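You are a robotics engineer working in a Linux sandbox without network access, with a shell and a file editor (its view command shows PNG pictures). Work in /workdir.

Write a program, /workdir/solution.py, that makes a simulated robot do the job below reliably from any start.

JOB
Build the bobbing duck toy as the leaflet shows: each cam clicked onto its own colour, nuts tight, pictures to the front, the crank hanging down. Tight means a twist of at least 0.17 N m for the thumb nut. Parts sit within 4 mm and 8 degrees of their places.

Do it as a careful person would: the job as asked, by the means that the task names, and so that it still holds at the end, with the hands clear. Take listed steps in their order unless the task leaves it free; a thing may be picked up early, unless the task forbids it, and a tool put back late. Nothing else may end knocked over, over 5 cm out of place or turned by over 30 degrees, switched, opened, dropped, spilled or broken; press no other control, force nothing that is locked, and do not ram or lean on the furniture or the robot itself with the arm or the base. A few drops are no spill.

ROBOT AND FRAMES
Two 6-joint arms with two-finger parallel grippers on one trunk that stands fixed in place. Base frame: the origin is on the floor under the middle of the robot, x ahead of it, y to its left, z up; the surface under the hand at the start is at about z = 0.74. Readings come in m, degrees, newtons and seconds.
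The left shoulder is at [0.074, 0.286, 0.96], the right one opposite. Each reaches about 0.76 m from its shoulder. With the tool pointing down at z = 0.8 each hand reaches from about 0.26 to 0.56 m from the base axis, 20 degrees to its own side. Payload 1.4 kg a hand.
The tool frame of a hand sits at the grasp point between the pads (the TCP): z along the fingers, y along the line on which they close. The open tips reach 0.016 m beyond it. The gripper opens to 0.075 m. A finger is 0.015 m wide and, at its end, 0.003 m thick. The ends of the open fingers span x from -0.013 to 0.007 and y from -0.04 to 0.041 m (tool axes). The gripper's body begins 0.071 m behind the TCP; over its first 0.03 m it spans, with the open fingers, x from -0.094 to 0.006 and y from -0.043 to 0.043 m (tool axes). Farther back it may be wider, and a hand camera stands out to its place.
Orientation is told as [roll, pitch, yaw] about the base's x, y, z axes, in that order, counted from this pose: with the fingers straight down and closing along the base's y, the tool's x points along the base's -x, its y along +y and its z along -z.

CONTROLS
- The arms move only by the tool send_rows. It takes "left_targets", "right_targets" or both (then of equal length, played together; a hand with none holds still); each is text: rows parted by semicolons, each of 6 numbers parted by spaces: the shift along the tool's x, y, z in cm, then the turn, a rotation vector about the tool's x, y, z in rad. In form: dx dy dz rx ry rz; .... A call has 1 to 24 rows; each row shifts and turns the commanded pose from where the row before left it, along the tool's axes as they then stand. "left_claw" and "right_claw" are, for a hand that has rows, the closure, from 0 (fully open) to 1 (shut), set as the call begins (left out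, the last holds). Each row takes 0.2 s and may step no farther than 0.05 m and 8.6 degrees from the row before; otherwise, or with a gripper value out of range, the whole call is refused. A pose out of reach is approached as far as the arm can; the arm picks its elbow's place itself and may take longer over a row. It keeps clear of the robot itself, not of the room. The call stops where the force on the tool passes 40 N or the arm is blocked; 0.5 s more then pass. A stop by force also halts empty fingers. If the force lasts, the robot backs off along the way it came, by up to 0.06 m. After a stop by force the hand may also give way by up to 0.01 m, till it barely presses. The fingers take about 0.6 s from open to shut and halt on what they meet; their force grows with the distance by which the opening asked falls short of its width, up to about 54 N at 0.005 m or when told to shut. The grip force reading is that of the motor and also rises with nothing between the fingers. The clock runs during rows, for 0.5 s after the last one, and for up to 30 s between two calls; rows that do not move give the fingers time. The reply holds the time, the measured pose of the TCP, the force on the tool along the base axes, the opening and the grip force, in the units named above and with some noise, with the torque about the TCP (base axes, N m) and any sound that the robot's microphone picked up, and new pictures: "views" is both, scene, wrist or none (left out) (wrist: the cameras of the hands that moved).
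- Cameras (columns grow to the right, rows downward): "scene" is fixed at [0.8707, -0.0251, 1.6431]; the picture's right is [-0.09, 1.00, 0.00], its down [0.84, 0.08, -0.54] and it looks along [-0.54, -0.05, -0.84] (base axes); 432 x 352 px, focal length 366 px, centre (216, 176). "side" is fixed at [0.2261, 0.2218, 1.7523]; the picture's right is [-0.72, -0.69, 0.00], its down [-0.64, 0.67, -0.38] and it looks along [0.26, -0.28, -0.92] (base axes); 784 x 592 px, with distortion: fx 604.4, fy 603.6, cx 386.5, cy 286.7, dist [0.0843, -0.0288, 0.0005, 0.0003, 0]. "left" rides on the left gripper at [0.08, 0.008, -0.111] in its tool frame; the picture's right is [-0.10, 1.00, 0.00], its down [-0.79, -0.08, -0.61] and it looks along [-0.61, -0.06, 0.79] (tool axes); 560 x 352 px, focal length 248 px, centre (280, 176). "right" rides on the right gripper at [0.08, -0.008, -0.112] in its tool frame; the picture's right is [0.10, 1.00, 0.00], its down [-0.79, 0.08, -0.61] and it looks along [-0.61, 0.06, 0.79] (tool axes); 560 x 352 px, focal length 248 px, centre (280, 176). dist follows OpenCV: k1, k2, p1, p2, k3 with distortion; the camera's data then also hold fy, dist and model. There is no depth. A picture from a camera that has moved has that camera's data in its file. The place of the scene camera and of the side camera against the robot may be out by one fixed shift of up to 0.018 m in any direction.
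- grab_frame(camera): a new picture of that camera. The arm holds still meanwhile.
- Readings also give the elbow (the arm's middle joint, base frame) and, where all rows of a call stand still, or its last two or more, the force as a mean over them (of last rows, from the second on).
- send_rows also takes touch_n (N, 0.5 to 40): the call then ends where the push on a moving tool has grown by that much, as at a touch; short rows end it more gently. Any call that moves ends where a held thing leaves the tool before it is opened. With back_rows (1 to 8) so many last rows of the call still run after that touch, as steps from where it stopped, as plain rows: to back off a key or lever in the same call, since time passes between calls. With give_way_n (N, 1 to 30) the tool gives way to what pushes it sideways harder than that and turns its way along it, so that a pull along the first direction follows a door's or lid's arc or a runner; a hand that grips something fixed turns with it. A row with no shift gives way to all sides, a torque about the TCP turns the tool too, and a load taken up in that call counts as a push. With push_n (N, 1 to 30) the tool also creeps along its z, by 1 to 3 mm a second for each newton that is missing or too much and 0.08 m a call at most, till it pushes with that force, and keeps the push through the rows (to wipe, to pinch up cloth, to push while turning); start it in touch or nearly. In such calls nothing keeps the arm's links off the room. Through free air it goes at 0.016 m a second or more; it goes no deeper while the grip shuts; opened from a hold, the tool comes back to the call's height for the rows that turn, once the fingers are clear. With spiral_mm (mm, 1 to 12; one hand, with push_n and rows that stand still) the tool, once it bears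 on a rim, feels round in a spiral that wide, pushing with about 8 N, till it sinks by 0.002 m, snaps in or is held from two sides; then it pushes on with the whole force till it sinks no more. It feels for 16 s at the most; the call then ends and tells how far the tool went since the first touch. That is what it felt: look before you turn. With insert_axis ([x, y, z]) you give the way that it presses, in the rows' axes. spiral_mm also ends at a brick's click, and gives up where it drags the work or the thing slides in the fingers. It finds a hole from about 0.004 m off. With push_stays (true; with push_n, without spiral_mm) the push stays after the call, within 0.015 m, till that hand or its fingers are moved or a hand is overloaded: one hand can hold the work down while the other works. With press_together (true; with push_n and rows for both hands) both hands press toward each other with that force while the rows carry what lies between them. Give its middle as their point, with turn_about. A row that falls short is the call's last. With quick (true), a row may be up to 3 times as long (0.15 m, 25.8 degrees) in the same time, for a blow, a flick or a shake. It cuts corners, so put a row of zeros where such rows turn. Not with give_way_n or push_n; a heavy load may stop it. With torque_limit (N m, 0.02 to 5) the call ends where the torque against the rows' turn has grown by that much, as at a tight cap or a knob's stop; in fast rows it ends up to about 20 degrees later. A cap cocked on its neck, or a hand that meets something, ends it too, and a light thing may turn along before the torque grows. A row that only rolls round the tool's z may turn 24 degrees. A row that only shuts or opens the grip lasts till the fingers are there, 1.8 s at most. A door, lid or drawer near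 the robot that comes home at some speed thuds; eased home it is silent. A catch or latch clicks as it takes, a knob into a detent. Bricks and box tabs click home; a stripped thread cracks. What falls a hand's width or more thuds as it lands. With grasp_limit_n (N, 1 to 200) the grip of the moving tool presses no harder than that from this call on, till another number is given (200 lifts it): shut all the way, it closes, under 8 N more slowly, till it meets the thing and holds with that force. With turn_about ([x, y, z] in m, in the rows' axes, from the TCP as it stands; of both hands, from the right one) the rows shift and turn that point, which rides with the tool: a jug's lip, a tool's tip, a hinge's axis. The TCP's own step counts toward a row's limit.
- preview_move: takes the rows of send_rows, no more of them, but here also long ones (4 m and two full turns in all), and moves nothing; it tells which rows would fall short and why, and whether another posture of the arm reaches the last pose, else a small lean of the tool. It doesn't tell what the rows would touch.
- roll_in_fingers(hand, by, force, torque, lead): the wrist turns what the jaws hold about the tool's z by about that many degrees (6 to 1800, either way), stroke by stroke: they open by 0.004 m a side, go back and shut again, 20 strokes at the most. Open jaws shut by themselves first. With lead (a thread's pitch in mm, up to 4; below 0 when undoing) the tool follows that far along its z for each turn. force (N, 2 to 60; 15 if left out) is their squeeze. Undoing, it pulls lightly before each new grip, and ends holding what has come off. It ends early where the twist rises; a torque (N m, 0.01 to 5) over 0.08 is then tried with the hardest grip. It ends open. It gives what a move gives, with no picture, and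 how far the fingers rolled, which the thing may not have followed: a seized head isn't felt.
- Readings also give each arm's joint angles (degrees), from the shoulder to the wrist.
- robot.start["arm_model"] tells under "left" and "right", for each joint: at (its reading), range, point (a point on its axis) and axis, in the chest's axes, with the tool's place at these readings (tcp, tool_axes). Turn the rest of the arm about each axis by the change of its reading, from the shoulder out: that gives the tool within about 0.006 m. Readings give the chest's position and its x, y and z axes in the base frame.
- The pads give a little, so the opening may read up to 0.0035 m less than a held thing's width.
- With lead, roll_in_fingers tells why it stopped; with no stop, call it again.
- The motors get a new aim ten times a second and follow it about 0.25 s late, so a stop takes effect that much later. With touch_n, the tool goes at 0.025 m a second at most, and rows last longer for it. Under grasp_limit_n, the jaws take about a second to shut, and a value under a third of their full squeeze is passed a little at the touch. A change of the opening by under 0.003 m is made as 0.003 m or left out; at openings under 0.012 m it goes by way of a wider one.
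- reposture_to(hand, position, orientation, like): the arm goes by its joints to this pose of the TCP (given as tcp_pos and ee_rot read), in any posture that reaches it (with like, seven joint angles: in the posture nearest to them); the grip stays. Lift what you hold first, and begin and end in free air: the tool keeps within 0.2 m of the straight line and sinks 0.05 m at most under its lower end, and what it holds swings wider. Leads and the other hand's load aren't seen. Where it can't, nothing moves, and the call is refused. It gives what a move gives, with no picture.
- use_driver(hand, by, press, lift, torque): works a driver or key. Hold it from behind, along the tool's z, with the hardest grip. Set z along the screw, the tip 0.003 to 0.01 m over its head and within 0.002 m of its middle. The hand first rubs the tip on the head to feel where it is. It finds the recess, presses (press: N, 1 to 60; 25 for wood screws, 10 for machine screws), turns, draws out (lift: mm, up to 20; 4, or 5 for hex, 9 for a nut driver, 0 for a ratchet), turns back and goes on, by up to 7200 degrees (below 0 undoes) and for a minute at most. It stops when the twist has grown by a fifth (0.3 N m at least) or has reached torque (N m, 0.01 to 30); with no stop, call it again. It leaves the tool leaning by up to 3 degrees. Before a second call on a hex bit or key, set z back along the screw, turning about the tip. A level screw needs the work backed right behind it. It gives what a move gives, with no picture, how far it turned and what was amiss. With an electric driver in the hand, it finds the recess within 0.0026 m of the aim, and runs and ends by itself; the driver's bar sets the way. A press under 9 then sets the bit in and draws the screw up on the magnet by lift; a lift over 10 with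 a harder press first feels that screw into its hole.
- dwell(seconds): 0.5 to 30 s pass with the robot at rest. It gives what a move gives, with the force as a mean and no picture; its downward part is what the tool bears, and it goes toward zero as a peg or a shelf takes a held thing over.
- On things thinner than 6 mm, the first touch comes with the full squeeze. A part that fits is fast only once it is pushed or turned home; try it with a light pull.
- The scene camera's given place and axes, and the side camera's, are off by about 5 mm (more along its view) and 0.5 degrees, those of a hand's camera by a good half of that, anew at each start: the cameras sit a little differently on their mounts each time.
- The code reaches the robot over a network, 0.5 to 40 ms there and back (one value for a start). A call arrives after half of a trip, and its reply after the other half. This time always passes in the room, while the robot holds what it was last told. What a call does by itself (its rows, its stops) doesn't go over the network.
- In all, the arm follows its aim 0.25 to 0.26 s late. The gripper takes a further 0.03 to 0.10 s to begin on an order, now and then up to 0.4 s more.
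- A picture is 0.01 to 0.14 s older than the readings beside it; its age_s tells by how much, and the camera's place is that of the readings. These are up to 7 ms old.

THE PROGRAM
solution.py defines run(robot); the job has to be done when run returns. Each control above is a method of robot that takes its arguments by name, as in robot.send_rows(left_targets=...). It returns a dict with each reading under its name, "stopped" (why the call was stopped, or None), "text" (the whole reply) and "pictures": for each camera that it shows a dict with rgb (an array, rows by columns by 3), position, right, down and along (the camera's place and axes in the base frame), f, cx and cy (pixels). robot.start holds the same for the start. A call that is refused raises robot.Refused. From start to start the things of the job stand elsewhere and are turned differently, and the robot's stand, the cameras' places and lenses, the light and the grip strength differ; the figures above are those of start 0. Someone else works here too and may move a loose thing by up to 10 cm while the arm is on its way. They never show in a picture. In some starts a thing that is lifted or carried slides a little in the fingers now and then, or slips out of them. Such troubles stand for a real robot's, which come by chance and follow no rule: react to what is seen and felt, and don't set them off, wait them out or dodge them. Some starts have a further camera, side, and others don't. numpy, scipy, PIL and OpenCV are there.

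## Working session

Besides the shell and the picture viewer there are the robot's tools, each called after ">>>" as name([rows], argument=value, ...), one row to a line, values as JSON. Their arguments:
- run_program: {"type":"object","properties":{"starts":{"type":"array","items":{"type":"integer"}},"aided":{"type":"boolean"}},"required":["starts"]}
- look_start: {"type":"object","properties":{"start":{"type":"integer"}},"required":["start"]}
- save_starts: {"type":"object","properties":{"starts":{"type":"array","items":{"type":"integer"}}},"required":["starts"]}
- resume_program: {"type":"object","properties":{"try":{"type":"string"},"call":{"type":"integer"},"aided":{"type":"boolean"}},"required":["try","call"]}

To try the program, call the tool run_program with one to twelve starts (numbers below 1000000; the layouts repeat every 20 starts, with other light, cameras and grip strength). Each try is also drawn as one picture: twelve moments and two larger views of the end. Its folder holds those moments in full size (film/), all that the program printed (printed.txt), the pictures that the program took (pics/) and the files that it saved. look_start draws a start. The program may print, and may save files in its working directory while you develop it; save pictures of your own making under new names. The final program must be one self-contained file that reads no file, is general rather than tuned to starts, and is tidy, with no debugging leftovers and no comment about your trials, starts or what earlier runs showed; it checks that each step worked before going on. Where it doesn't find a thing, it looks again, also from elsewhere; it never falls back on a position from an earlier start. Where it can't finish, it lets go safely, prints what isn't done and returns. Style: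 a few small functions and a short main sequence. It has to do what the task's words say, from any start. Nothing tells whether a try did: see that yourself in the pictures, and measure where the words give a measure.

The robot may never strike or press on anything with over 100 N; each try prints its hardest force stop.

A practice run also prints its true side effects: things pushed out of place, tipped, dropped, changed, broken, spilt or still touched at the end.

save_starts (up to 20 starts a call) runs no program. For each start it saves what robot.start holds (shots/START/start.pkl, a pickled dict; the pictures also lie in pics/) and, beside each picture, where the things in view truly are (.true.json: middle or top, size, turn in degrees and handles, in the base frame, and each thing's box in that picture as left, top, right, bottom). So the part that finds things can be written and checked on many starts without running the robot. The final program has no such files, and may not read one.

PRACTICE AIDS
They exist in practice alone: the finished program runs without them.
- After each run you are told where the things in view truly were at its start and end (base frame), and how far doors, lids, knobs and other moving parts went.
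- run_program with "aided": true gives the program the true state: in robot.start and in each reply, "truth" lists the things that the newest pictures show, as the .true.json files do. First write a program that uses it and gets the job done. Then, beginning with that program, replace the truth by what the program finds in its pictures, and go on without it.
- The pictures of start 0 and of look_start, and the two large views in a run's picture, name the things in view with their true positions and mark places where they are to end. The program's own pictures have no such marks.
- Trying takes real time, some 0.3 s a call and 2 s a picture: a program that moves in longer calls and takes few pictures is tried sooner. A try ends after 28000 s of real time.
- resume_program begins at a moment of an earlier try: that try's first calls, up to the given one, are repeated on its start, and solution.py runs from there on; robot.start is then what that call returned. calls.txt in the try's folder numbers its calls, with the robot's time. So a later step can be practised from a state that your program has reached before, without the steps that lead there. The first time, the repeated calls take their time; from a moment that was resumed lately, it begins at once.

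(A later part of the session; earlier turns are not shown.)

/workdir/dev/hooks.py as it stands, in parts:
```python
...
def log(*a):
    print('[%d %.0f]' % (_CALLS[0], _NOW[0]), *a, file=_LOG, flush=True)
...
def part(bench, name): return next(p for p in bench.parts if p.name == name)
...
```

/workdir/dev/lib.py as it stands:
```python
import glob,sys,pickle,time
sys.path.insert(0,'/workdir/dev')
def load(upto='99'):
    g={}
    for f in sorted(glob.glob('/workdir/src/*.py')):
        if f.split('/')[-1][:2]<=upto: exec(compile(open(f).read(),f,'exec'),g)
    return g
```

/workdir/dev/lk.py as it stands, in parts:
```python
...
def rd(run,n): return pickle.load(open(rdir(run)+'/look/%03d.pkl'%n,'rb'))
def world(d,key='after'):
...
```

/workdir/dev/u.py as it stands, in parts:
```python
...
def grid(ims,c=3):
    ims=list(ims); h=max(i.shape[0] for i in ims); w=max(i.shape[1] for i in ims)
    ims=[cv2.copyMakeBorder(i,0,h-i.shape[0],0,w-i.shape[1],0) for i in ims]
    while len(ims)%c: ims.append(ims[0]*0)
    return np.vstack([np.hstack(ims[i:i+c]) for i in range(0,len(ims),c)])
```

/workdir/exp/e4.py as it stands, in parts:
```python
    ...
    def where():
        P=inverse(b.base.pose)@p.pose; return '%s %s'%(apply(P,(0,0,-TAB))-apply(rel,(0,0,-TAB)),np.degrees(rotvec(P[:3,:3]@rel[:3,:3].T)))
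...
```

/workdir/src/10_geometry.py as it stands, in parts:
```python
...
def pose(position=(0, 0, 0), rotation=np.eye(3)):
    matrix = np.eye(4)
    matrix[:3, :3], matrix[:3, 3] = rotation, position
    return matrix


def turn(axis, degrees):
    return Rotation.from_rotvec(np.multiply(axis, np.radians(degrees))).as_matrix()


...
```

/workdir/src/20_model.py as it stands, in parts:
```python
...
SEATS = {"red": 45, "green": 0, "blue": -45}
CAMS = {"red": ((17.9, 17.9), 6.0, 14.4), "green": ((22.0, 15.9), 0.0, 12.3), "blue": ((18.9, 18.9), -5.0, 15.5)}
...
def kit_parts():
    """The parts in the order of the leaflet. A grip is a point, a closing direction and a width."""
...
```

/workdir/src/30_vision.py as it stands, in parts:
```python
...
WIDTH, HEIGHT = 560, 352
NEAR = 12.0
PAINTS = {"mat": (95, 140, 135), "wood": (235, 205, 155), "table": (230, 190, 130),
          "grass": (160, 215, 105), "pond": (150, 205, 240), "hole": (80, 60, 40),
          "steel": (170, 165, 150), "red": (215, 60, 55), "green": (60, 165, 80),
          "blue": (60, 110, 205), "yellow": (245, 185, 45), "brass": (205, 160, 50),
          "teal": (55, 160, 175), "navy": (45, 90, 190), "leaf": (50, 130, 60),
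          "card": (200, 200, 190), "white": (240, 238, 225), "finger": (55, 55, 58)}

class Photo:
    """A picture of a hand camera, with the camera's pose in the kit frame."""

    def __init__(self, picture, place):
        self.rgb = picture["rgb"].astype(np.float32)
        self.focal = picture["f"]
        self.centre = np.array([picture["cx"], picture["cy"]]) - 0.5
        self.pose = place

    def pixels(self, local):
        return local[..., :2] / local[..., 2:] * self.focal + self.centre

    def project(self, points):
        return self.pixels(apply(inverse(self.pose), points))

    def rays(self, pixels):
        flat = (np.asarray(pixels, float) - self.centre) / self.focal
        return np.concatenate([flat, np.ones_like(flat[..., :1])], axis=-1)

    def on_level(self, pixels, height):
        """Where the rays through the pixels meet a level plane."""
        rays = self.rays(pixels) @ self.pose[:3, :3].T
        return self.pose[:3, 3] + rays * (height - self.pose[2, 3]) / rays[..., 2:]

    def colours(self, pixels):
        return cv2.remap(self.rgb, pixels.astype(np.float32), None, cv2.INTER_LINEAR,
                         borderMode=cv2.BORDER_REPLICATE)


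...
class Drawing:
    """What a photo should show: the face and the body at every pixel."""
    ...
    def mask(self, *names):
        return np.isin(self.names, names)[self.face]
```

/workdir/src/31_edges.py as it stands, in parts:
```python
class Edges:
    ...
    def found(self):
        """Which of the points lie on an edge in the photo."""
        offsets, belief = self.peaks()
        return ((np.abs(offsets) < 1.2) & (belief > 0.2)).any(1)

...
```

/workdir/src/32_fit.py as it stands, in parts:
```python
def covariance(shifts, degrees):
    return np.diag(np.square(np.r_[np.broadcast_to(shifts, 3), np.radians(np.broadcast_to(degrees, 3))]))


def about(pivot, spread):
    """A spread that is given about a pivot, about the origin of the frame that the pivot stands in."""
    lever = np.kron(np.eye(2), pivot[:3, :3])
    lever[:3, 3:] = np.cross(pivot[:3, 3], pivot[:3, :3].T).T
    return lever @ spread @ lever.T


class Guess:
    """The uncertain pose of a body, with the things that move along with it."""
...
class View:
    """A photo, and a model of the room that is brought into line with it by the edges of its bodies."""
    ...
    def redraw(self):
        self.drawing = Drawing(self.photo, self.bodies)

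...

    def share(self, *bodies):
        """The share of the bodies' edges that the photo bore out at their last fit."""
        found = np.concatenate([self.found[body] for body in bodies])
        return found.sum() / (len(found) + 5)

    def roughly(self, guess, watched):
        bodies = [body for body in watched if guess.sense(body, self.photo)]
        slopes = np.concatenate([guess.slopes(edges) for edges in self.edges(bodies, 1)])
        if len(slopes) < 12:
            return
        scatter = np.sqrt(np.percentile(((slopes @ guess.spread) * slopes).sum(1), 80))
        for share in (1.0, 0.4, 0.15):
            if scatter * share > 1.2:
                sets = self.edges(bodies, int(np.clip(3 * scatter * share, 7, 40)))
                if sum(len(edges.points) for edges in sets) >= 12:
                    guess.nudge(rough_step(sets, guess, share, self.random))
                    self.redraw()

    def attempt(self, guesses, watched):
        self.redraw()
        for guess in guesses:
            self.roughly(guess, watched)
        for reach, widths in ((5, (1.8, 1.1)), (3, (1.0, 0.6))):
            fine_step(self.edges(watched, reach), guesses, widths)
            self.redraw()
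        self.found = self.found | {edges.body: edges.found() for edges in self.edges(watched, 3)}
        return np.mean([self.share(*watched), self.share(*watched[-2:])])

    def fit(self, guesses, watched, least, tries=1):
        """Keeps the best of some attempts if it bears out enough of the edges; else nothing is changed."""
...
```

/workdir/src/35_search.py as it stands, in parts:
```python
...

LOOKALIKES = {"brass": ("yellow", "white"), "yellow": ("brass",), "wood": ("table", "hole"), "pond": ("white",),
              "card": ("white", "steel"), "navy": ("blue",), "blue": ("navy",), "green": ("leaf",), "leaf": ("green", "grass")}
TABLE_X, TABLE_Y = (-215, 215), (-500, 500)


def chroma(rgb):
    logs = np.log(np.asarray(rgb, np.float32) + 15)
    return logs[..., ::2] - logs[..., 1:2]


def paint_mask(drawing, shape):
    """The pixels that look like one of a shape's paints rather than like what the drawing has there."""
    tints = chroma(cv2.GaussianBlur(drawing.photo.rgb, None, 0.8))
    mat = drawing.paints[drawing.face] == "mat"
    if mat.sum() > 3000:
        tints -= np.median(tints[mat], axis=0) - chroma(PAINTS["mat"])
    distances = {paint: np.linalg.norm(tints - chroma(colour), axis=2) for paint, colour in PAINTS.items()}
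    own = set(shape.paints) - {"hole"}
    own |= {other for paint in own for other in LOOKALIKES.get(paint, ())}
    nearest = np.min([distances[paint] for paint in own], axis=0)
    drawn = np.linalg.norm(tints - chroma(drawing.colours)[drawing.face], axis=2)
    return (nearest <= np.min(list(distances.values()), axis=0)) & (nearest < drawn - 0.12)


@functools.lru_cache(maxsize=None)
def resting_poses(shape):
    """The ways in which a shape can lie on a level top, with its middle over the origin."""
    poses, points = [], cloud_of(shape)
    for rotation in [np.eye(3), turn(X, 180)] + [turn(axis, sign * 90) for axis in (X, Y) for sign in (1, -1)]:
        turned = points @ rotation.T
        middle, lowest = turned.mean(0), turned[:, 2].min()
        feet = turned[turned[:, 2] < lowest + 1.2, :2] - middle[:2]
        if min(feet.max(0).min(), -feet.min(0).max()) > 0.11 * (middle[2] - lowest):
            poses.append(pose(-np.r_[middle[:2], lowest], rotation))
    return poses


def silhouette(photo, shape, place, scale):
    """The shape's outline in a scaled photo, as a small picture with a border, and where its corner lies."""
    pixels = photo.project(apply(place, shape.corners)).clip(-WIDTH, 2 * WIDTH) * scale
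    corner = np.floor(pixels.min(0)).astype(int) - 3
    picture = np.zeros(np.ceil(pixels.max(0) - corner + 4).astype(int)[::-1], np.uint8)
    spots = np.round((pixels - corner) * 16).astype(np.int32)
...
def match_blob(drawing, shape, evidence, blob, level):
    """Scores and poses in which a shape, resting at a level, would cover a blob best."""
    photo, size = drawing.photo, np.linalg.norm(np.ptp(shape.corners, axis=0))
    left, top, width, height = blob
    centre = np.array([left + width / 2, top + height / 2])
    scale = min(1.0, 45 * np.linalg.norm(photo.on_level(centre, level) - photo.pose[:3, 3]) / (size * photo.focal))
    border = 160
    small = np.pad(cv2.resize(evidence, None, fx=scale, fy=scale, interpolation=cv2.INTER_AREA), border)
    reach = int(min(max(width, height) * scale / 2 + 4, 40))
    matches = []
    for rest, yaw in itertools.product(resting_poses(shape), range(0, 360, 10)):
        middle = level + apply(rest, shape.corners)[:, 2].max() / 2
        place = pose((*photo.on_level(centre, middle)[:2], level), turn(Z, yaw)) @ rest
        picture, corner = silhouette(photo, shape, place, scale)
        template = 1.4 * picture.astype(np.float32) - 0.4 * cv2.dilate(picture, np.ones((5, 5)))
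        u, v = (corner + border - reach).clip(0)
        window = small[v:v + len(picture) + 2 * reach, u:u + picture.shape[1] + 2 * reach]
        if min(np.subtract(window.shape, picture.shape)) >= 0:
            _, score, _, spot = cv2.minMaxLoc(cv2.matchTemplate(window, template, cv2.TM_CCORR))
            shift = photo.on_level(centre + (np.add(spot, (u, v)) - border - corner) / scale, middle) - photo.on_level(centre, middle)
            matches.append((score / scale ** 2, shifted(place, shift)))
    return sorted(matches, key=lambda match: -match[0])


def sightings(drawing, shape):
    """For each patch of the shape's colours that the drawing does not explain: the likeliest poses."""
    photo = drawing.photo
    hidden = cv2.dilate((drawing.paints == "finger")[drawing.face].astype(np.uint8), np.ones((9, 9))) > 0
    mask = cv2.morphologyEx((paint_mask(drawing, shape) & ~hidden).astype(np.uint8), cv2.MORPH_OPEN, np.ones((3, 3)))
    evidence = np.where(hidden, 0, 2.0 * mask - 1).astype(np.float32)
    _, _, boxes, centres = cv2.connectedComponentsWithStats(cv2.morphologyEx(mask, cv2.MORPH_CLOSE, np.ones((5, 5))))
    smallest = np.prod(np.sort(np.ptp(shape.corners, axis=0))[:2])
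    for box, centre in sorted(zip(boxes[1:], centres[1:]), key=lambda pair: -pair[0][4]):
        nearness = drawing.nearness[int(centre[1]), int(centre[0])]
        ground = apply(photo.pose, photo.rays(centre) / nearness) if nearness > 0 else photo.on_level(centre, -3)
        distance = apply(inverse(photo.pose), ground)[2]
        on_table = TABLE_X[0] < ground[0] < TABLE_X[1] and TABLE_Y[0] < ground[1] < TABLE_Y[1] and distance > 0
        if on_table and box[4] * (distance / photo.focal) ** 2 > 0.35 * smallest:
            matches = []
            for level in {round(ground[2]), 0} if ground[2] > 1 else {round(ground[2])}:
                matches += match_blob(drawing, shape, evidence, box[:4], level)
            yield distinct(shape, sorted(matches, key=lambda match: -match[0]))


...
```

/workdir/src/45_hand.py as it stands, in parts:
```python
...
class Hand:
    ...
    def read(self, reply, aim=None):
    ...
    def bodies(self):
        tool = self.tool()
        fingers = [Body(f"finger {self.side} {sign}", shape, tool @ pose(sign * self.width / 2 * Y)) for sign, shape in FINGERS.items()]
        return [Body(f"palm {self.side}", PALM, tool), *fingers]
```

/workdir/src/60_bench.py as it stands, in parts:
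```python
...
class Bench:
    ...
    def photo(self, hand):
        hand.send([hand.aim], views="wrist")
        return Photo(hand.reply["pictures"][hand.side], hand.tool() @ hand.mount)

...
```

View /workdir/tmp/a.png

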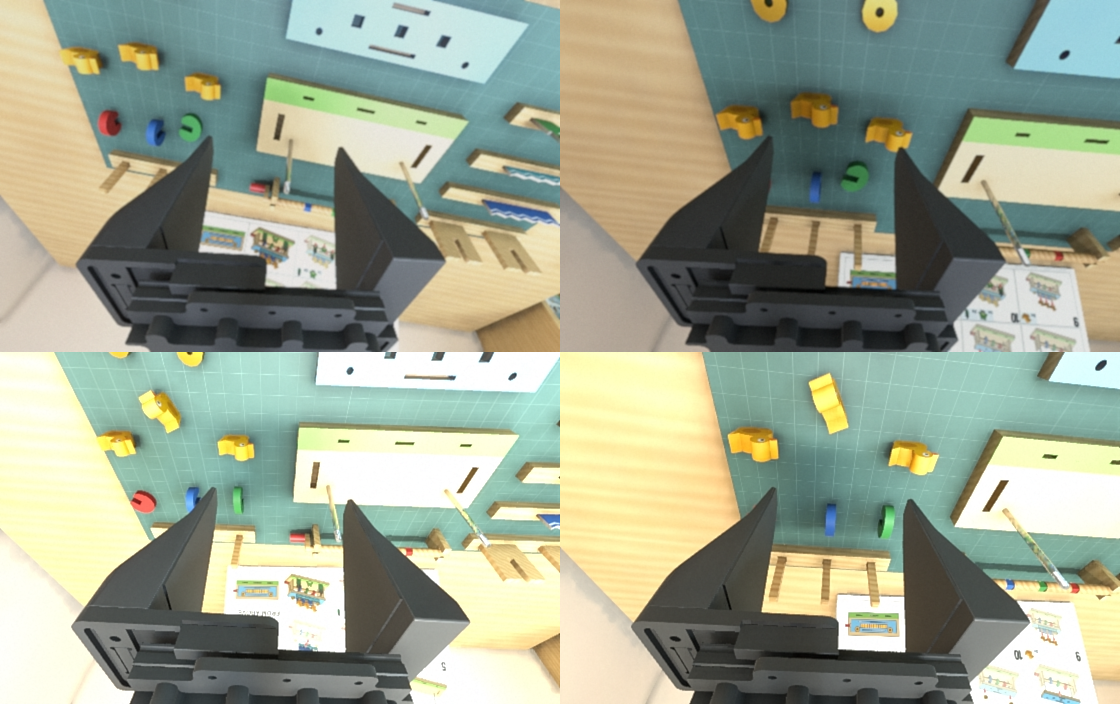

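```bash
cd /workdir/dev; ls ../shots/8 ../shots/8/pics; python3 -c "
import json;d=json.load(open('../shots/8/pics/'+[f for f in __import__('os').listdir('../shots/8/pics') if 'scene.true' in f][0]));print(json.dumps(d)[:1200])"
cat > t3.py <<'E'
from lk import *
import json
def truth(st):
    T={}
    for f in glob.glob('/workdir/shots/%d/pics/*.true.json'%st):
        d=json.load(open(f)); d=d if isinstance(d,list) else d['things']
        for t in d: T[json.dumps([t[k] for k in t if k!='box'])]=t
    return list(T.values())
RESTING=covariance((3,3,0.3),(0.3,0.3,8))
def find(v,part):
    out=[]
    for matches in sightings(v.drawing,part.shape):
        best=None
        v.bodies.append(part)
        for score,place in matches:
            part.pose=place
            sp=about(pose(place[:3,:3].T@(np.r_[place[:2,3],0]-place[:3,3])*0,place[:3,:3].T),RESTING)
            ok=v.fit([Guess(part,sp)],[part],0.0)
            m=v.drawing.mask(part.name)
            r=(v.share(part),score,m.sum(),part.pose)
            out.append(r)
        v.bodies.remove(part); v.redraw(); out.append(None)
    return out
if __name__=='__main__':
  for st in map(int,sys.argv[1].split(',')):
    for n in map(int,sys.argv[2].split(',')):
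        d=rd('22:%d'%st,n); ph,B=world(d); v=View(ph,list(B.values())); P={p.name:p for p in kit_parts()}
        for name in ("red cam's duck",'left nut','red cam','green cam','blue cam'):
            t=time.process_time(); res=find(v,P[name]); print(st,n,name,'%.1fs'%(time.process_time()-t)); line=''
            for r in res:
                if r is None: print('   ',line); line=''
                else: line+='[%.2f %.0f/%d (%.0f %.0f %.0f) up%s yaw%.0f] '%(*r[:3],*r[3][:3,3],np.round(r[3][2,:3]).astype(int),np.degrees(np.arctan2(r[3][1,0],r[3][0,0])))
E
python3 t3.py 8 2
```

```text
../shots/8:
pics
start.pkl

../shots/8/pics:
000_left.json
000_left.png
000_left.true.json
000_right.json
000_right.png
000_right.true.json
000_scene.json
000_scene.png
000_scene.true.json
000_side.json
000_side.png
000_side.true.json
{"time_s": 0.0, "things": [{"name": "side cheek", "centre": [0.534, 0.26, 0.792], "size": [0.058, 0.009, 0.083], "yaw": -90.0, "tilt": 0, "foot_top_z": [0.751, 0.834], "box": [351, 149, 372, 183]}, {"name": "side cheek", "centre": [0.534, 0.16, 0.792], "size": [0.058, 0.009, 0.083], "yaw": -90.0, "tilt": 0, "foot_top_z": [0.751, 0.834], "box": [327, 164, 349, 200]}, {"name": "crankshaft", "centre": [0.529, -0.061, 0.778], "size": [0.251, 0.016, 0.038], "yaw": -90.0, "tilt": 0, "foot_top_z": [0.759, 0.797], "box": [226, 201, 312, 272]}, {"name": "pond deck", "centre": [0.274, -0.06, 0.757], "size": [0.224, 0.058, 0.016], "yaw": -90.0, "tilt": 0, "foot_top_z": [0.749, 0.765], "box": [148, 162, 234, 215]}, {"name": "push rod", "centre": [0.534, -0.27, 0.789], "size": [0.01, 0.01, 0.078], "yaw": -90.0, "tilt": 0, "foot_top_z": [0.75, 0.828], "box": [191, 269, 201, 300]}, {"name": "rod duck", "centre": [0.374, -0.259, 0.765], "size": [0.042, 0.017, 0.033], "yaw":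 -90.0, "tilt": 0, "foot_top_z": [0.749, 0.782], "box": [138, 235, 160, 256]}, {"name": "push rod", "centre": [0.534, -0.33, 0.789], "size": [0.01, 0.01, 0.078], "yaw": -90.0, "tilt": 0, "foot_top_z": [0.75, 0.828], "box": [163,Traceback (most recent call last):
  File "/workdir/dev/t3.py", line 29, in <module>
    t=time.process_time(); res=find(v,P[name]); print(st,n,name,'%.1fs'%(time.process_time()-t)); line=''
                               ~~~~^^^^^^^^^^^
  File "/workdir/dev/t3.py", line 12, in find
    for matches in sightings(v.drawing,part.shape):
                   ~~~~~~~~~^^^^^^^^^^^^^^^^^^^^^^
  File "/workdir/src/35_search.py", line 91, in sightings
    matches += match_blob(drawing, shape, evidence, box[:4], level)
               ~~~~~~~~~~^^^^^^^^^^^^^^^^^^^^^^^^^^^^^^^^^^^^^^^^^^
  File "/workdir/src/35_search.py", line 69, in match_blob
    _, score, _, spot = cv2.minMaxLoc(cv2.matchTemplate(window, template, cv2.TM_CCORR))
                                      ~~~~~~~~~~~~~~~~~^^^^^^^^^^^^^^^^^^^^^^^^^^^^^^^^
cv2.error: OpenCV(4.12.0) /io/opencv/modules/imgproc/src/templmatch.cpp:1168: error: (-215:Assertion failed) (depth == CV_8U || depth == CV_32F) && type == _templ.type() && _img.dims() <= 2 in function 'matchTemplate'
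```

```bash
cd /workdir/dev; sed -i 's/template = 1.4 \* picture.astype(np.float32) - 0.4 \* cv2.dilate(picture, np.ones((5, 5)))/template = (1.4 * picture - 0.4 * cv2.dilate(picture, np.ones((5, 5)))).astype(np.float32)/' ../src/35_search.py; python3 t3.py 8,18 2
```

```text
8 2 red cam's duck 3.4s
    [0.78 937/1251 (-55 -273 0) up[0 0 1] yaw-0] [0.78 933/1249 (-55 -273 0) up[0 0 1] yaw-0] [0.78 892/1252 (-55 -273 0) up[0 0 1] yaw-1] [0.53 848/1182 (-64 -282 8) up[-1  0  0] yaw49] 
    [0.84 892/1148 (-35 -345 0) up[0 0 1] yaw-0] [0.83 833/1148 (-35 -345 0) up[0 0 1] yaw-1] [0.32 803/1151 (-34 -334 9) up[1 0 0] yaw-94] [0.35 800/1151 (-31 -334 8) up[1 0 0] yaw-9] 
    [0.83 718/1104 (-35 -202 1) up[0 0 1] yaw0] [0.81 699/1105 (-35 -202 1) up[0 0 1] yaw-0] [0.83 676/1112 (-35 -202 1) up[0 0 1] yaw1] [0.50 667/1074 (-45 -207 9) up[-1  0  0] yaw106] 
    [0.41 470/578 (-157 -301 8) up[1 0 0] yaw76] [0.43 458/684 (-141 -297 -0) up[0 0 1] yaw53] [0.30 452/701 (-145 -294 0) up[0 0 1] yaw-122] [0.36 448/627 (-156 -295 8) up[1 0 0] yaw40] 
8 2 left nut 1.8s
    [0.39 561/658 (-49 -262 0) up[0 0 1] yaw-1] 
    [0.33 574/641 (-31 -341 -0) up[0 0 1] yaw10] [0.57 568/602 (-31 -332 13) up[0 1 0] yaw15] [0.35 566/640 (-35 -336 13) up[0 1 0] yaw50] 
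    [0.46 501/620 (-44 -208 14) up[0 1 0] yaw97] [0.39 500/614 (-45 -203 14) up[0 1 0] yaw91] [0.45 498/586 (-45 -205 14) up[0 1 0] yaw77] 
    [0.48 473/632 (-139 -300 13) up[0 1 0] yaw31] [0.83 473/669 (-135 -305 0) up[0 0 1] yaw21] 
    
8 2 red cam 0.1s
8 2 green cam 0.9s
    [0.90 444/664 (37 -225 5) up[0 1 0] yaw167] [0.88 437/656 (37 -225 5) up[0 1 0] yaw162] [0.64 432/656 (38 -223 5) up[0 1 0] yaw-3] [0.82 417/651 (37 -224 5) up[0 1 0] yaw174] 
8 2 blue cam 0.8s
    [0.74 196/345 (45 -270 20) up[-1  0  0] yaw-166] [0.73 190/328 (49 -271 21) up[0 0 1] yaw178] [0.65 190/317 (51 -271 20) up[-1  0  0] yaw-128] [0.63 189/330 (45 -271 15) up[ 0  0 -1] yaw176] 
18 2 red cam's duck 2.0s
    [0.85 1049/1351 (-35 -345 1) up[0 0 1] yaw0] [0.85 1046/1355 (-35 -345 1) up[0 0 1] yaw-0] [0.82 983/1358 (-35 -345 1) up[0 0 1] yaw-0] [0.38 940/1375 (-33 -334 10) up[1 0 0] yaw-86] 
    [0.49 231/1017 (-37 -205 -0) up[0 0 1] yaw150] [0.29 221/964 (-35 -200 0) up[0 0 1] yaw144] [0.30 208/913 (-34 -199 0) up[0 0 1] yaw139] [0.37 200/949 (-32 -208 -0) up[0 0 1] yaw106] 
18 2 left nut 1.4s
    [0.61 679/700 (-35 -329 14) up[0 1 0] yaw22] [0.35 678/736 (-36 -335 14) up[0 1 0] yaw51] [0.29 675/766 (-31 -339 1) up[0 0 1] yaw19] 
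    [0.44 462/646 (-44 -202 13) up[0 1 0] yaw86] [0.35 444/649 (-38 -207 13) up[0 1 0] yaw166] [0.53 432/629 (-39 -214 13) up[0 1 0] yaw166] 
    
18 2 red cam 0.1s
18 2 green cam 1.2s
    [0.77 82/484 (47 -206 16) up[ 0  0 -1] yaw1] [0.86 69/479 (49 -205 12) up[0 0 1] yaw1] [0.86 59/483 (50 -205 12) up[0 0 1] yaw0] 
    [0.68 48/487 (48 -206 16) up[ 0  0 -1] yaw1] [0.86 35/479 (49 -205 12) up[0 0 1] yaw1] 
18 2 blue cam 0.6s
    [0.82 274/341 (49 -270 21) up[0 0 1] yaw-0] [0.68 270/354 (47 -270 14) up[ 0  0 -1] yaw0] [0.82 268/358 (41 -270 19) up[-1  0  0] yaw-59] [0.72 264/353 (52 -270 19) up[-1  0  0] yaw112] 
```

```bash
cd /workdir/dev; cat > t4.py <<'E'
from t3 import *
CEN={3:(359,90),8:(409,-60),12:(359,-60),15:(459,-10),18:(409,-10)}
def full(st,n):
    d=rd('22:%d'%st,n); ph,B=world(d); P={p.name:p for p in kit_parts()}; k=0
    for t in truth(st):
        c=np.array(t['centre'])*1000-(*CEN[st],749)
        if t['name']=='rod duck' and k<3:
            b=P[list(SEATS)[k]+" cam's duck"]; k+=1; b.pose=pose((c[0],c[1],0),turn(Z,t['yaw']+90)); B[b.name]=b
    for nm,y in(('left nut',-225),('right nut',-305)): P[nm].pose=pose((-135,y,0)); B[nm]=P[nm]
    lying={3:'',8:'green',12:'',15:'',18:'red'}
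    for c,y in(('red',-335),('blue',-270),('green',-205)):
        if st in(8,18) and c!=lying[st]: P[c+' cam'].pose=pose((50,y,CAMS[c][2]-CAMS[c][1])); B[c+' cam']=P[c+' cam']
    return ph,B
if __name__=='__main__':
  for st in CEN:
    for ns in ((1,2,3),(4,5,6)):
      for n in ns[1:2]:
        ph,B=full(st,n); D=Drawing(ph,list(B.values())); pm=D.paints[D.face]; line=''
        for p in PAINTS:
            m=cv2.erode((pm==p).astype('u1'),np.ones((3,3)))>0
            if m.sum()>25 and p not in('table','steel','hole','finger'): line+='%s %s '%(p,','.join('%d'%v for v in np.median(ph.rgb[m],0)))
        print(st,n,line)
E
python3 t4.py
```

```text
3 2 mat 94,135,133 wood 215,223,190 grass 175,227,147 pond 148,210,230 blue 59,84,132 yellow 197,156,43 brass 224,235,209 
3 5 mat 106,144,142 wood 191,174,132 grass 198,225,164 pond 174,218,223 red 177,63,58 teal 34,88,98 navy 34,67,118 leaf 53,109,55 card 134,139,133 
8 2 mat 88,122,123 wood 225,215,182 grass 171,221,140 pond 155,210,223 red 136,55,47 blue 43,75,125 yellow 141,108,29 brass 215,185,84 
8 5 mat 123,162,160 wood 237,208,157 grass 215,250,165 pond 191,236,235 red 215,76,71 green 69,129,66 teal 54,115,125 navy 45,80,134 leaf 70,133,67 card 183,186,179 
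12 2 mat 118,158,146 wood 253,253,221 grass 220,253,173 pond 193,245,246 blue 74,114,174 yellow 226,170,52 
12 5 mat 107,156,152 wood 188,180,133 grass 202,255,167 pond 170,248,255 red 201,76,70 green 64,122,62 blue 59,95,156 teal 41,104,115 navy 37,76,128 leaf 51,116,58 card 132,145,140 
15 2 mat 115,150,137 wood 248,244,199 grass 211,251,154 pond 201,254,255 blue 61,89,145 yellow 200,146,36 brass 255,255,213 
15 5 mat 123,158,146 wood 205,179,129 grass 209,236,152 pond 187,226,225 red 210,75,65 teal 58,110,115 navy 43,75,122 leaf 61,114,53 card 143,148,134 
18 2 mat 133,175,160 wood 254,254,242 grass 251,255,194 pond 223,255,255 green 100,193,111 blue 69,117,193 yellow 254,218,79 
18 5 mat 130,169,156 wood 208,186,133 grass 229,254,168 pond 205,251,250 red 225,81,69 green 87,151,72 teal 61,111,118 navy 44,79,127 leaf 62,117,56 card 145,155,142 
```

```bash
cd /workdir; python3 - <<'E'
s=open('src/30_vision.py').read()
i=s.index('PAINTS = {'); j=s.index('class Photo')
s=s[:i]+'''PAINTS = {"mat": (110, 150, 142), "wood": (235, 210, 160), "table": (235, 195, 135),
          "grass": (180, 230, 135), "pond": (165, 220, 238), "hole": (80, 60, 40),
          "steel": (170, 165, 150), "red": (205, 70, 62), "green": (75, 170, 88),
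          "blue": (62, 108, 190), "yellow": (240, 182, 50), "brass": (220, 180, 70),
          "teal": (55, 135, 148), "navy": (45, 85, 155), "leaf": (62, 130, 60),
          "card": (190, 192, 182), "finger": (55, 55, 58)}


'''+s[j:]
open('src/30_vision.py','w').write(s)

s=open('src/32_fit.py').read()
i=s.index('    def share(self'); j=s.index('    def roughly')
s=s[:i]+'''    def share(self, *bodies):
        """The share of the bodies' edges that the photo bore out at their last fit; a bad one among them tells."""
        hits, counts = np.array([(self.found[body].sum(), len(self.found[body])) for body in bodies]).T
        weights = 150 / np.maximum(counts, 150)
        return min(hits @ weights / (counts @ weights + 5), ((hits + 20) / (counts + 20)).min() + 0.15)

'''+s[j:]
s=s.replace('return np.mean([self.share(*watched), self.share(*watched[-2:])])','return self.share(*watched)')
open('src/32_fit.py','w').write(s)

s=open('src/35_search.py').read()
i=s.index('LOOKALIKES'); j=s.index('@functools.lru_cache(maxsize=None)\ndef resting_poses')
s=s[:i]+'''TABLE_X, TABLE_Y = (-215, 215), (-500, 500)


def tint(rgb):
    logs = np.log(np.asarray(rgb, np.float32) + 15)
    return (logs - logs[..., 1:2] * (1, 0.7, 1)).astype(np.float32)


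@functools.lru_cache(maxsize=None)
def shades(paint):
    """The tints that a paint shows from shadow to glare."""
    glares = (0, 30, 60, 100, 150) if paint == "brass" else (0, 20)
    return cKDTree([tint(np.minimum(np.multiply(PAINTS[paint], light) + glare, 255))
                    for light in np.geomspace(0.35, 1.5, 14) for glare in glares])


def photo_tints(drawing):
    """The tint of each pixel, less the colour cast that the mat shows."""
    tints = tint(cv2.GaussianBlur(drawing.photo.rgb, None, 0.8))
    mat = (drawing.paints == "mat")[drawing.face]
    return tints - (np.median(tints[mat], axis=0) - tint(PAINTS["mat"])) * (1, 0, 1) if mat.sum() > 3000 else tints


def oddness(drawing, tints, wanted):
    """How unlike the drawn paint each of the wanted pixels looks."""
    odd = np.zeros((HEIGHT, WIDTH))
    for paint in set(drawing.paints):
        mask = (drawing.paints == paint)[drawing.face] & wanted
        odd[mask] = shades(paint).query(tints[mask])[0]
    return odd


def likeness(drawing, body):
    """The share of a body's pixels that have the colour that is drawn there."""
    inside = cv2.erode(drawing.mask(body.name).astype(np.uint8), np.ones((3, 3))) > 0
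    return (oddness(drawing, photo_tints(drawing), inside)[inside] < 0.2).sum() / (inside.sum() + 1)


def paint_mask(drawing, shape, wanted):
    """The wanted pixels that look like one of a shape's paints rather than like what is drawn there."""
    tints = photo_tints(drawing)
    odd = oddness(drawing, tints, wanted)
    mask = odd > 0.12
    distances = {paint: shades(paint).query(tints[mask])[0] for paint in PAINTS}
    own = np.min([distances[paint] for paint in set(shape.paints) - {"hole"}], axis=0)
    mask[mask] = (own < np.min(list(distances.values()), axis=0) + 0.08) & (own < odd[mask] - 0.08)
    return mask


'''+s[j:]
s=s.replace('(paint_mask(drawing, shape) & ~hidden)','paint_mask(drawing, shape, ~hidden)')
s=s.replace("lowest + 1.2, :2]","lowest + 0.005 * np.linalg.norm(np.ptp(points, axis=0)), :2]")
open('src/35_search.py','w').write(s)
E
cd dev; cat > t3.py <<'E'
from lk import *
import json
def truth(st):
    T={}
    for f in glob.glob('/workdir/shots/%d/pics/*.true.json'%st):
        for t in json.load(open(f))['things']: T[json.dumps([t[k] for k in t if k!='box'])]=t
    return list(T.values())
RESTING=covariance((3,3,0.3),(0.3,0.3,8))
def find(v,part):
    out=[]
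    for matches in list(sightings(v.drawing,part.shape)):
        best=None
        v.bodies.append(part)
        for score,place in matches:
            part.pose=place
            sp=about(pose(rotation=place[:3,:3].T),RESTING)
            ok=v.fit([Guess(part,sp)],[part],0.0)
            m=v.drawing.mask(part.name)
            r=(v.share(part),likeness(v.drawing,part),score/max(m.sum(),1),part.pose)
            out.append(r)
        v.bodies.remove(part); v.redraw(); out.append(None)
    return out
if __name__=='__main__':
  for st in map(int,sys.argv[1].split(',')):
    for n in map(int,sys.argv[2].split(',')):
        d=rd('22:%d'%st,n); ph,B=world(d); v=View(ph,list(B.values())); P={p.name:p for p in kit_parts()}
        for name in ("red cam's duck",'left nut','red cam','green cam','blue cam'):
            t=time.process_time(); res=find(v,P[name]); print(st,n,name,'%.1fs'%(time.process_time()-t)); line=[]
            for r in res:
                if r is None: print('   ',' '.join(sorted(line)[::-1][:2])); line=[]
                else: line+=['[%.2f %.2f %.2f (%.0f %.0f %.0f) up%s yaw%.0f]'%(*r[:3],*r[3][:3,3],np.round(r[3][2,:3]).astype(int),np.degrees(np.arctan2(r[3][1,0],r[3][0,0])))]
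E
python3 t3.py 18,15 2
```

```text
18 2 red cam's duck 2.3s
    [0.81 0.92 0.75 (-35 -345 0) up[0 0 1] yaw-0] [0.80 0.92 0.82 (-35 -345 0) up[0 0 1] yaw-0]
    [0.51 0.61 0.27 (-35 -199 -0) up[0 0 1] yaw175] [0.41 0.70 0.34 (-37 -205 -0) up[0 0 1] yaw150]
    
18 2 left nut 1.8s
    [0.27 0.92 0.83 (-72 -280 -0) up[0 0 1] yaw7]
    [0.52 0.68 0.32 (-28 -185 -0) up[0 0 1] yaw-1]
    [0.52 0.69 0.43 (-28 -185 -0) up[0 0 1] yaw23]
    
    
    [0.46 1.00 0.43 (109 95 27) up[0 0 1] yaw11] [0.00 0.00 149.60 (140 144 0) up[0 0 1] yaw20]
    [0.12 0.82 1.60 (136 -341 49) up[0 0 1] yaw10]
    [0.20 0.96 0.92 (165 -240 47) up[0 0 1] yaw10]
    [0.19 0.98 0.70 (168 -223 41) up[0 0 1] yaw10]
    
18 2 red cam 0.1s
18 2 green cam 0.8s
    [0.88 0.95 0.86 (50 -205 12) up[0 0 1] yaw0] [0.88 0.95 0.70 (50 -205 12) up[0 0 1] yaw-180]
18 2 blue cam 0.6s
    [0.82 1.00 0.93 (49 -270 20) up[0 0 1] yaw1] [0.82 0.99 0.89 (50 -270 20) up[0 0 1] yaw179]
15 2 red cam's duck 3.3s
    [0.83 0.88 0.80 (-24 -333 0) up[0 0 1] yaw-164] [0.82 0.88 0.79 (-24 -333 0) up[0 0 1] yaw-165]
    [0.90 0.83 0.49 (-55 -273 0) up[0 0 1] yaw-0] [0.90 0.82 0.48 (-55 -273 0) up[0 0 1] yaw-0]
    [0.94 0.67 0.41 (-25 -216 0) up[0 0 1] yaw25] [0.94 0.67 0.40 (-25 -216 0) up[0 0 1] yaw25]
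15 2 left nut 1.7s
    [0.41 0.73 0.43 (-19 -199 -0) up[0 0 1] yaw20]
    [0.49 0.73 0.45 (-49 -260 -0) up[0 0 1] yaw21]
    [0.09 0.94 1.20 (150 -334 0) up[0 0 1] yaw20]
    
    [0.09 0.96 0.70 (170 -198 -0) up[0 0 1] yaw20]
    [0.40 0.71 0.07 (-48 -261 -0) up[0 0 1] yaw20]
    [0.07 0.96 0.52 (209 -267 0) up[0 0 1] yaw20]
    
    
    
15 2 red cam 0.7s
    [0.77 0.93 0.52 (49 -335 9) up[0 0 1] yaw-0] [0.63 0.93 0.48 (45 -336 25) up[ 0  0 -1] yaw6]
15 2 green cam 0.8s
    [0.86 0.97 0.81 (50 -205 12) up[0 0 1] yaw0] [0.67 0.95 0.82 (48 -206 16) up[ 0  0 -1] yaw1]
15 2 blue cam 1.0s
    [0.92 0.90 0.96 (66 -268 6) up[0 1 0] yaw139] [0.91 0.90 1.00 (66 -268 6) up[0 1 0] yaw137]
```

```bash
cd /workdir/dev; cat > t5.py <<'E'
from t3 import *
ims=[]
for st,n in ((18,2),(15,2),(3,2)):
    d=rd('22:%d'%st,n); ph,B=world(d); v=View(ph,list(B.values())); P={p.name:p for p in kit_parts()}
    W=np.ones((HEIGHT,WIDTH),bool); odd=oddness(v.drawing,photo_tints(v.drawing),W)
    m=paint_mask(v.drawing,P["red cam's duck"].shape,W)
    ims+=[d['rgb'][:220,100:450,::-1],cv2.cvtColor((odd*600).clip(0,255).astype('u1'),8)[:220,100:450],cv2.cvtColor(m.astype('u1')*255,8)[:220,100:450]]
    if st==18: print(d['rgb'][30:75:6,266],d['rgb'][105,335:375:6])
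cv2.imwrite('../tmp/a.png',grid(ims,3))
E
python3 t5.py
```

```text
[[255 254 112]
 [255 231  78]
 [255 255 127]
 [255 255 142]
 [255 255 120]
 [255 234  88]
 [255 244 103]
 [166 165 101]] [[255 236  86]
 [255 218  72]
 [255 211  68]
 [197 127  13]
 [255 249 105]
 [236 215 113]
 [255 255 132]]
```

View /workdir/tmp/a.png

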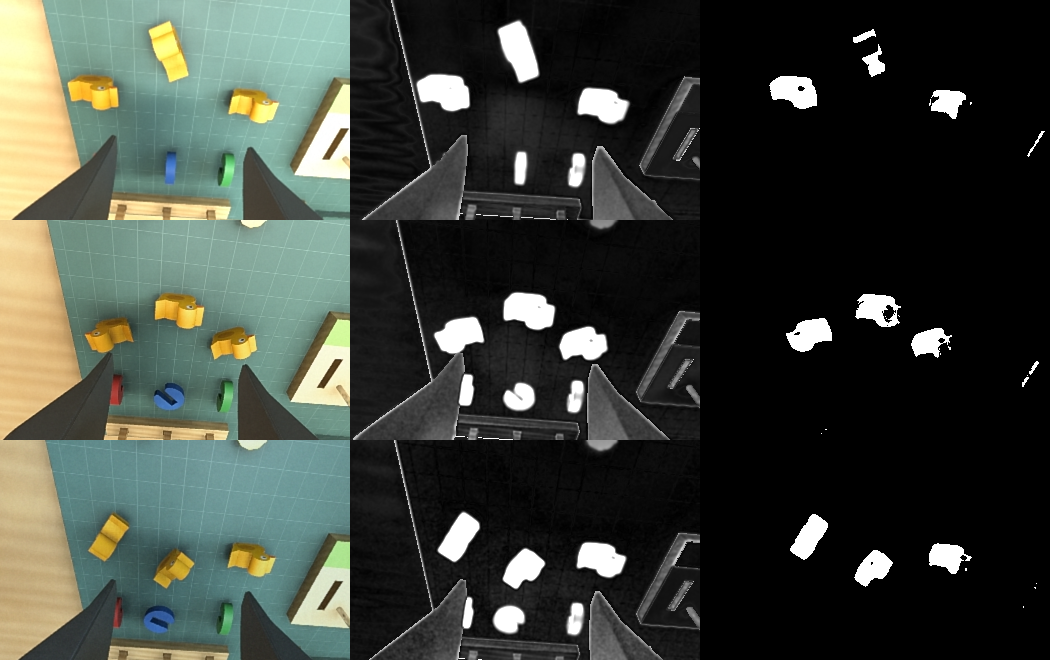

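```bash
cd /workdir; python3 - <<'E'
s=open('src/35_search.py').read()
i=s.index('def paint_mask'); j=s.index('@functools.lru_cache(maxsize=None)\ndef resting_poses')
s=s[:i]+'''def unexplained(drawing, shape, wanted):
    """The wanted pixels that the drawing does not explain, and those of them that have one of a shape's paints."""
    tints = photo_tints(drawing)
    odd = oddness(drawing, tints, wanted)
    mask = cv2.morphologyEx((odd > 0.16).astype(np.uint8), cv2.MORPH_OPEN, np.ones((4, 4))) > 0
    own = np.zeros_like(mask)
    own[mask] = np.min([shades(paint).query(tints[mask])[0] for paint in set(shape.paints) - {"hole"}], axis=0) < 0.15
    return mask, own


'''+s[j:]
s=s.replace('np.geomspace(0.35, 1.5, 14)','np.geomspace(0.35, 1.7, 16)')
i=s.index('    mask = cv2.morphologyEx(paint_mask'); j=s.index('    smallest = ')
s=s[:i]+'''    mask, own = unexplained(drawing, shape, ~hidden)
    evidence = np.where(hidden, 0, 1.6 * mask + 0.4 * own - 1).astype(np.float32)
    near_own = cv2.dilate(cv2.morphologyEx(own.astype(np.uint8), cv2.MORPH_OPEN, np.ones((3, 3))), np.ones((9, 9)))
    _, _, boxes, centres = cv2.connectedComponentsWithStats(near_own * mask)
'''+s[j:]
open('src/35_search.py','w').write(s)
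E
cd dev; python3 t3.py 18,15,3,8,12 1,3 | awk '/^[0-9]/{printf "\n%s:", $0; next} {gsub(/^ +/,""); n=index($0,"] ["); if(n>0) $0=substr($0,1,n); printf " %s", $0}' | sed 's/up\[0 0 1\]//g' | cut -c1-260
```

```text
18 1 red cam's duck 5.0s: [0.82 0.83 0.94 (-35 -345 1)  yaw-0] [0.81 0.87 0.84 (-35 -201 1)  yaw-1] [0.84 0.52 0.72 (-74 -278 1)  yaw116] [0.50 0.89 1.01 (-141 -239 0)  yaw-59] [0.83 0.52 0.88 (-74 -278 1)  yaw116]
18 1 left nut 1.0s: [0.45 0.78 0.86 (-77 -289 -0)  yaw-0] [0.58 0.76 0.91 (-27 -348 1)  yaw21] [0.50 0.66 0.88 (-27 -193 -0)  yaw-0] [0.67 0.93 1.13 (-130 -236 -0)  yaw-0]  [0.44 0.93 1.27 (-135 -305 1)  yaw20]  
18 1 red cam 1.0s: [0.90 0.98 1.02 (61 -359 6) up[0 1 0] yaw142]
18 1 green cam 0.6s: [0.82 0.99 1.03 (51 -205 12)  yaw0]
18 1 blue cam 0.6s: [0.73 0.99 0.64 (52 -271 20)  yaw1]
18 3 red cam's duck 2.0s: [0.70 0.88 0.84 (-35 -202 -0)  yaw-0] [0.82 0.90 0.96 (-35 -345 0)  yaw-0]
18 3 left nut 0.8s: [0.49 0.67 0.76 (-33 -184 -0)  yaw-3] [0.45 0.20 0.79 (-34 -341 0)  yaw8]  [0.00 0.00 93.92 (147 -64 0)  yaw10] 
18 3 red cam 1.0s: [0.92 0.99 0.97 (61 -359 5) up[0 1 0] yaw142]
18 3 green cam 1.0s: [0.82 0.99 0.75 (50 -205 12)  yaw0]
18 3 blue cam 0.8s: [0.84 1.00 1.06 (49 -270 20)  yaw0]
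15 1 red cam's duck 5.2s: [0.83 0.65 0.85 (-55 -273 0)  yaw-1] [0.50 0.63 0.53 (-150 -301 0)  yaw-76] [0.87 0.74 0.82 (-24 -333 -0)  yaw-166] [0.39 0.57 0.29 (-136 -226 1)  yaw26] [0.91 0.85 0.86 (-25 -216 0)  yaw24]
15 1 left nut 1.2s: [0.61 0.77 0.93 (-46 -271 -0)  yaw20] [0.65 0.75 0.86 (-12 -351 1)  yaw20] [0.73 0.76 0.83 (-135 -305 -0)  yaw0] [0.74 0.87 0.92 (-135 -225 1)  yaw-0] [0.57 0.72 0.90 (-18 -211 -0)  yaw-0] 
15 1 red cam 0.9s: [0.86 0.97 1.05 (49 -335 9)  yaw-1]
15 1 green cam 0.6s: [0.80 0.99 0.86 (52 -205 12)  yaw178]
15 1 blue cam 0.1s:
15 3 red cam's duck 2.0s: [0.93 0.95 0.96 (-25 -333 0)  yaw-164] [0.92 0.86 0.85 (-25 -216 0)  yaw24]
15 3 left nut 1.0s: [0.54 0.70 0.80 (-26 -201 -0)  yaw-3] [0.46 0.44 0.68 (-20 -348 -0)  yaw17]  [0.00 0.00 120.36 (147 -65 0)  yaw20] [0.00 0.00 116.48 (147 -64 -0)  yaw20]
15 3 red cam 0.8s: [0.86 0.98 0.78 (50 -335 8)  yaw180]
15 3 green cam 1.0s: [0.83 0.99 0.86 (50 -205 12)  yaw0]
15 3 blue cam 1.0s: [0.92 0.93 1.00 (67 -268 5) up[0 1 0] yaw136]
3 1 red cam's duck 3.4s: [0.93 0.90 0.84 (-35 -201 1)  yaw-0] [0.88 1.00 1.00 (-47 -333 0)  yaw-125] [0.92 1.00 0.91 (-17 -273 1)  yaw54]
3 1 left nut 0.8s: [0.40 0.61 0.74 (-32 -341 -0)  yaw-1] [0.55 0.69 0.87 (-31 -187 1)  yaw0] [0.47 0.71 0.83 (-21 -266 1)  yaw20]  
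3 1 red cam 0.9s: [0.85 0.95 1.03 (49 -335 9)  yaw-1]
3 1 green cam 0.6s: [0.82 0.98 0.81 (51 -205 13)  yaw179]
3 1 blue cam 1.0s: [0.87 0.94 0.94 (64 -289 6) up[0 1 0] yaw-15]
3 3 red cam's duck 3.2s: [0.85 0.96 0.98 (-17 -273 0)  yaw54] [0.78 0.76 0.87 (-35 -201 0)  yaw0] [0.88 0.98 1.05 (-47 -333 -0)  yaw-125]
3 3 left nut 1.5s: [0.39 0.71 0.79 (-32 -184 -0)  yaw-2] [0.45 0.89 0.88 (-22 -264 -0)  yaw2] [0.35 0.50 0.87 (-38 -345 -0)  yaw-0]  [0.00 0.00 131.76 (147 -64 0)  yaw10] [0.38 1.00 0.36 (113 -208 66)  yaw-0] [0.00 0.00 160.96 (146 -64 0)  yaw10] [0.31 0.99 0.
3 3 red cam 0.8s: [0.84 0.98 0.86 (50 -335 8)  yaw0]
3 3 green cam 0.9s: [0.85 0.99 0.85 (50 -205 12)  yaw0]
3 3 blue cam 1.0s: [0.93 0.96 0.98 (63 -289 6) up[0 1 0] yaw-24]
8 1 red cam's duck 3.2s: [0.83 0.93 0.93 (-55 -273 0)  yaw-0] [0.83 0.80 0.88 (-35 -345 0)  yaw-1] [0.82 0.94 0.91 (-35 -201 0)  yaw-0]
8 1 left nut 0.8s: [0.43 0.81 0.91 (-50 -267 -0)  yaw10] [0.43 0.87 0.91 (-31 -359 0)  yaw19] [0.43 0.78 0.90 (-29 -195 -0)  yaw20]     
8 1 red cam 1.0s: [0.89 0.96 1.05 (50 -336 8)  yaw-2]
8 1 green cam 1.0s: [0.91 1.00 1.05 (37 -225 5) up[0 1 0] yaw166]
8 1 blue cam 0.7s: [0.85 0.99 0.88 (50 -270 20)  yaw178]
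8 3 red cam's duck 3.3s: [0.77 0.98 0.97 (-35 -345 0)  yaw-0] [0.70 0.99 0.89 (-55 -272 0)  yaw0] [0.66 0.94 0.92 (-35 -202 0)  yaw-0]
8 3 left nut 1.1s: [0.43 0.34 0.69 (-31 -343 0)  yaw1] [0.45 0.62 0.81 (-32 -185 -0)  yaw-2] [0.46 0.48 0.76 (-54 -262 -0)  yaw21] [0.00 0.95 0.20 (212 -277 0)  yaw20] 
8 3 red cam 0.7s: [0.83 0.97 0.78 (50 -335 9)  yaw1]
8 3 green cam 1.1s: [0.91 1.00 1.07 (37 -225 5) up[0 1 0] yaw165]
8 3 blue cam 0.8s: [0.65 1.00 1.06 (51 -270 20)  yaw-1]
12 1 red cam's duck 3.2s: [0.89 0.81 0.86 (-35 -345 0)  yaw-1] [0.81 0.83 0.87 (-35 -201 0)  yaw-0] [0.75 0.93 0.96 (-55 -272 1)  yaw-0]
12 1 left nut 1.4s: [0.46 0.92 0.91 (-33 -360 0)  yaw9] [0.33 0.88 0.97 (-31 -193 -0)  yaw10] [0.52 0.82 1.09 (-52 -274 0)  yaw-1] [0.00 0.96 0.80 (180 -374 0)  yaw0] [0.22 0.99 0.18 (1 -98 -0)  yaw10] [0.00 0.80 0.74 (170 -299 0)  yaw20]  
12 1 red cam 1.1s: [0.91 0.97 0.99 (35 -346 6) up[0 1 0] yaw73]
12 1 green cam 0.7s: [0.83 0.99 0.87 (49 -205 13)  yaw179]
12 1 blue cam 1.0s: [0.88 0.99 1.02 (50 -270 20)  yaw-1]
12 3 red cam's duck 2.2s: [0.69 0.90 0.84 (-35 -202 0)  yaw-0] [0.72 0.97 1.00 (-35 -344 0)  yaw-0]
12 3 left nut 0.8s: [0.33 0.65 0.77 (-32 -184 -0)  yaw23] [0.39 0.62 0.94 (-35 -336 -0)  yaw-0] [0.00 0.00 58.56 (147 -65 0)  yaw10]
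12 3 red cam 1.0s: [0.92 1.00 1.01 (36 -347 5) up[0 1 0] yaw73]
12 3 green cam 0.9s: [0.86 1.00 0.90 (50 -205 12)  yaw0]
12 3 blue cam 0.7s: [0.84 0.99 0.92 (49 -270 21)  yaw180]
```

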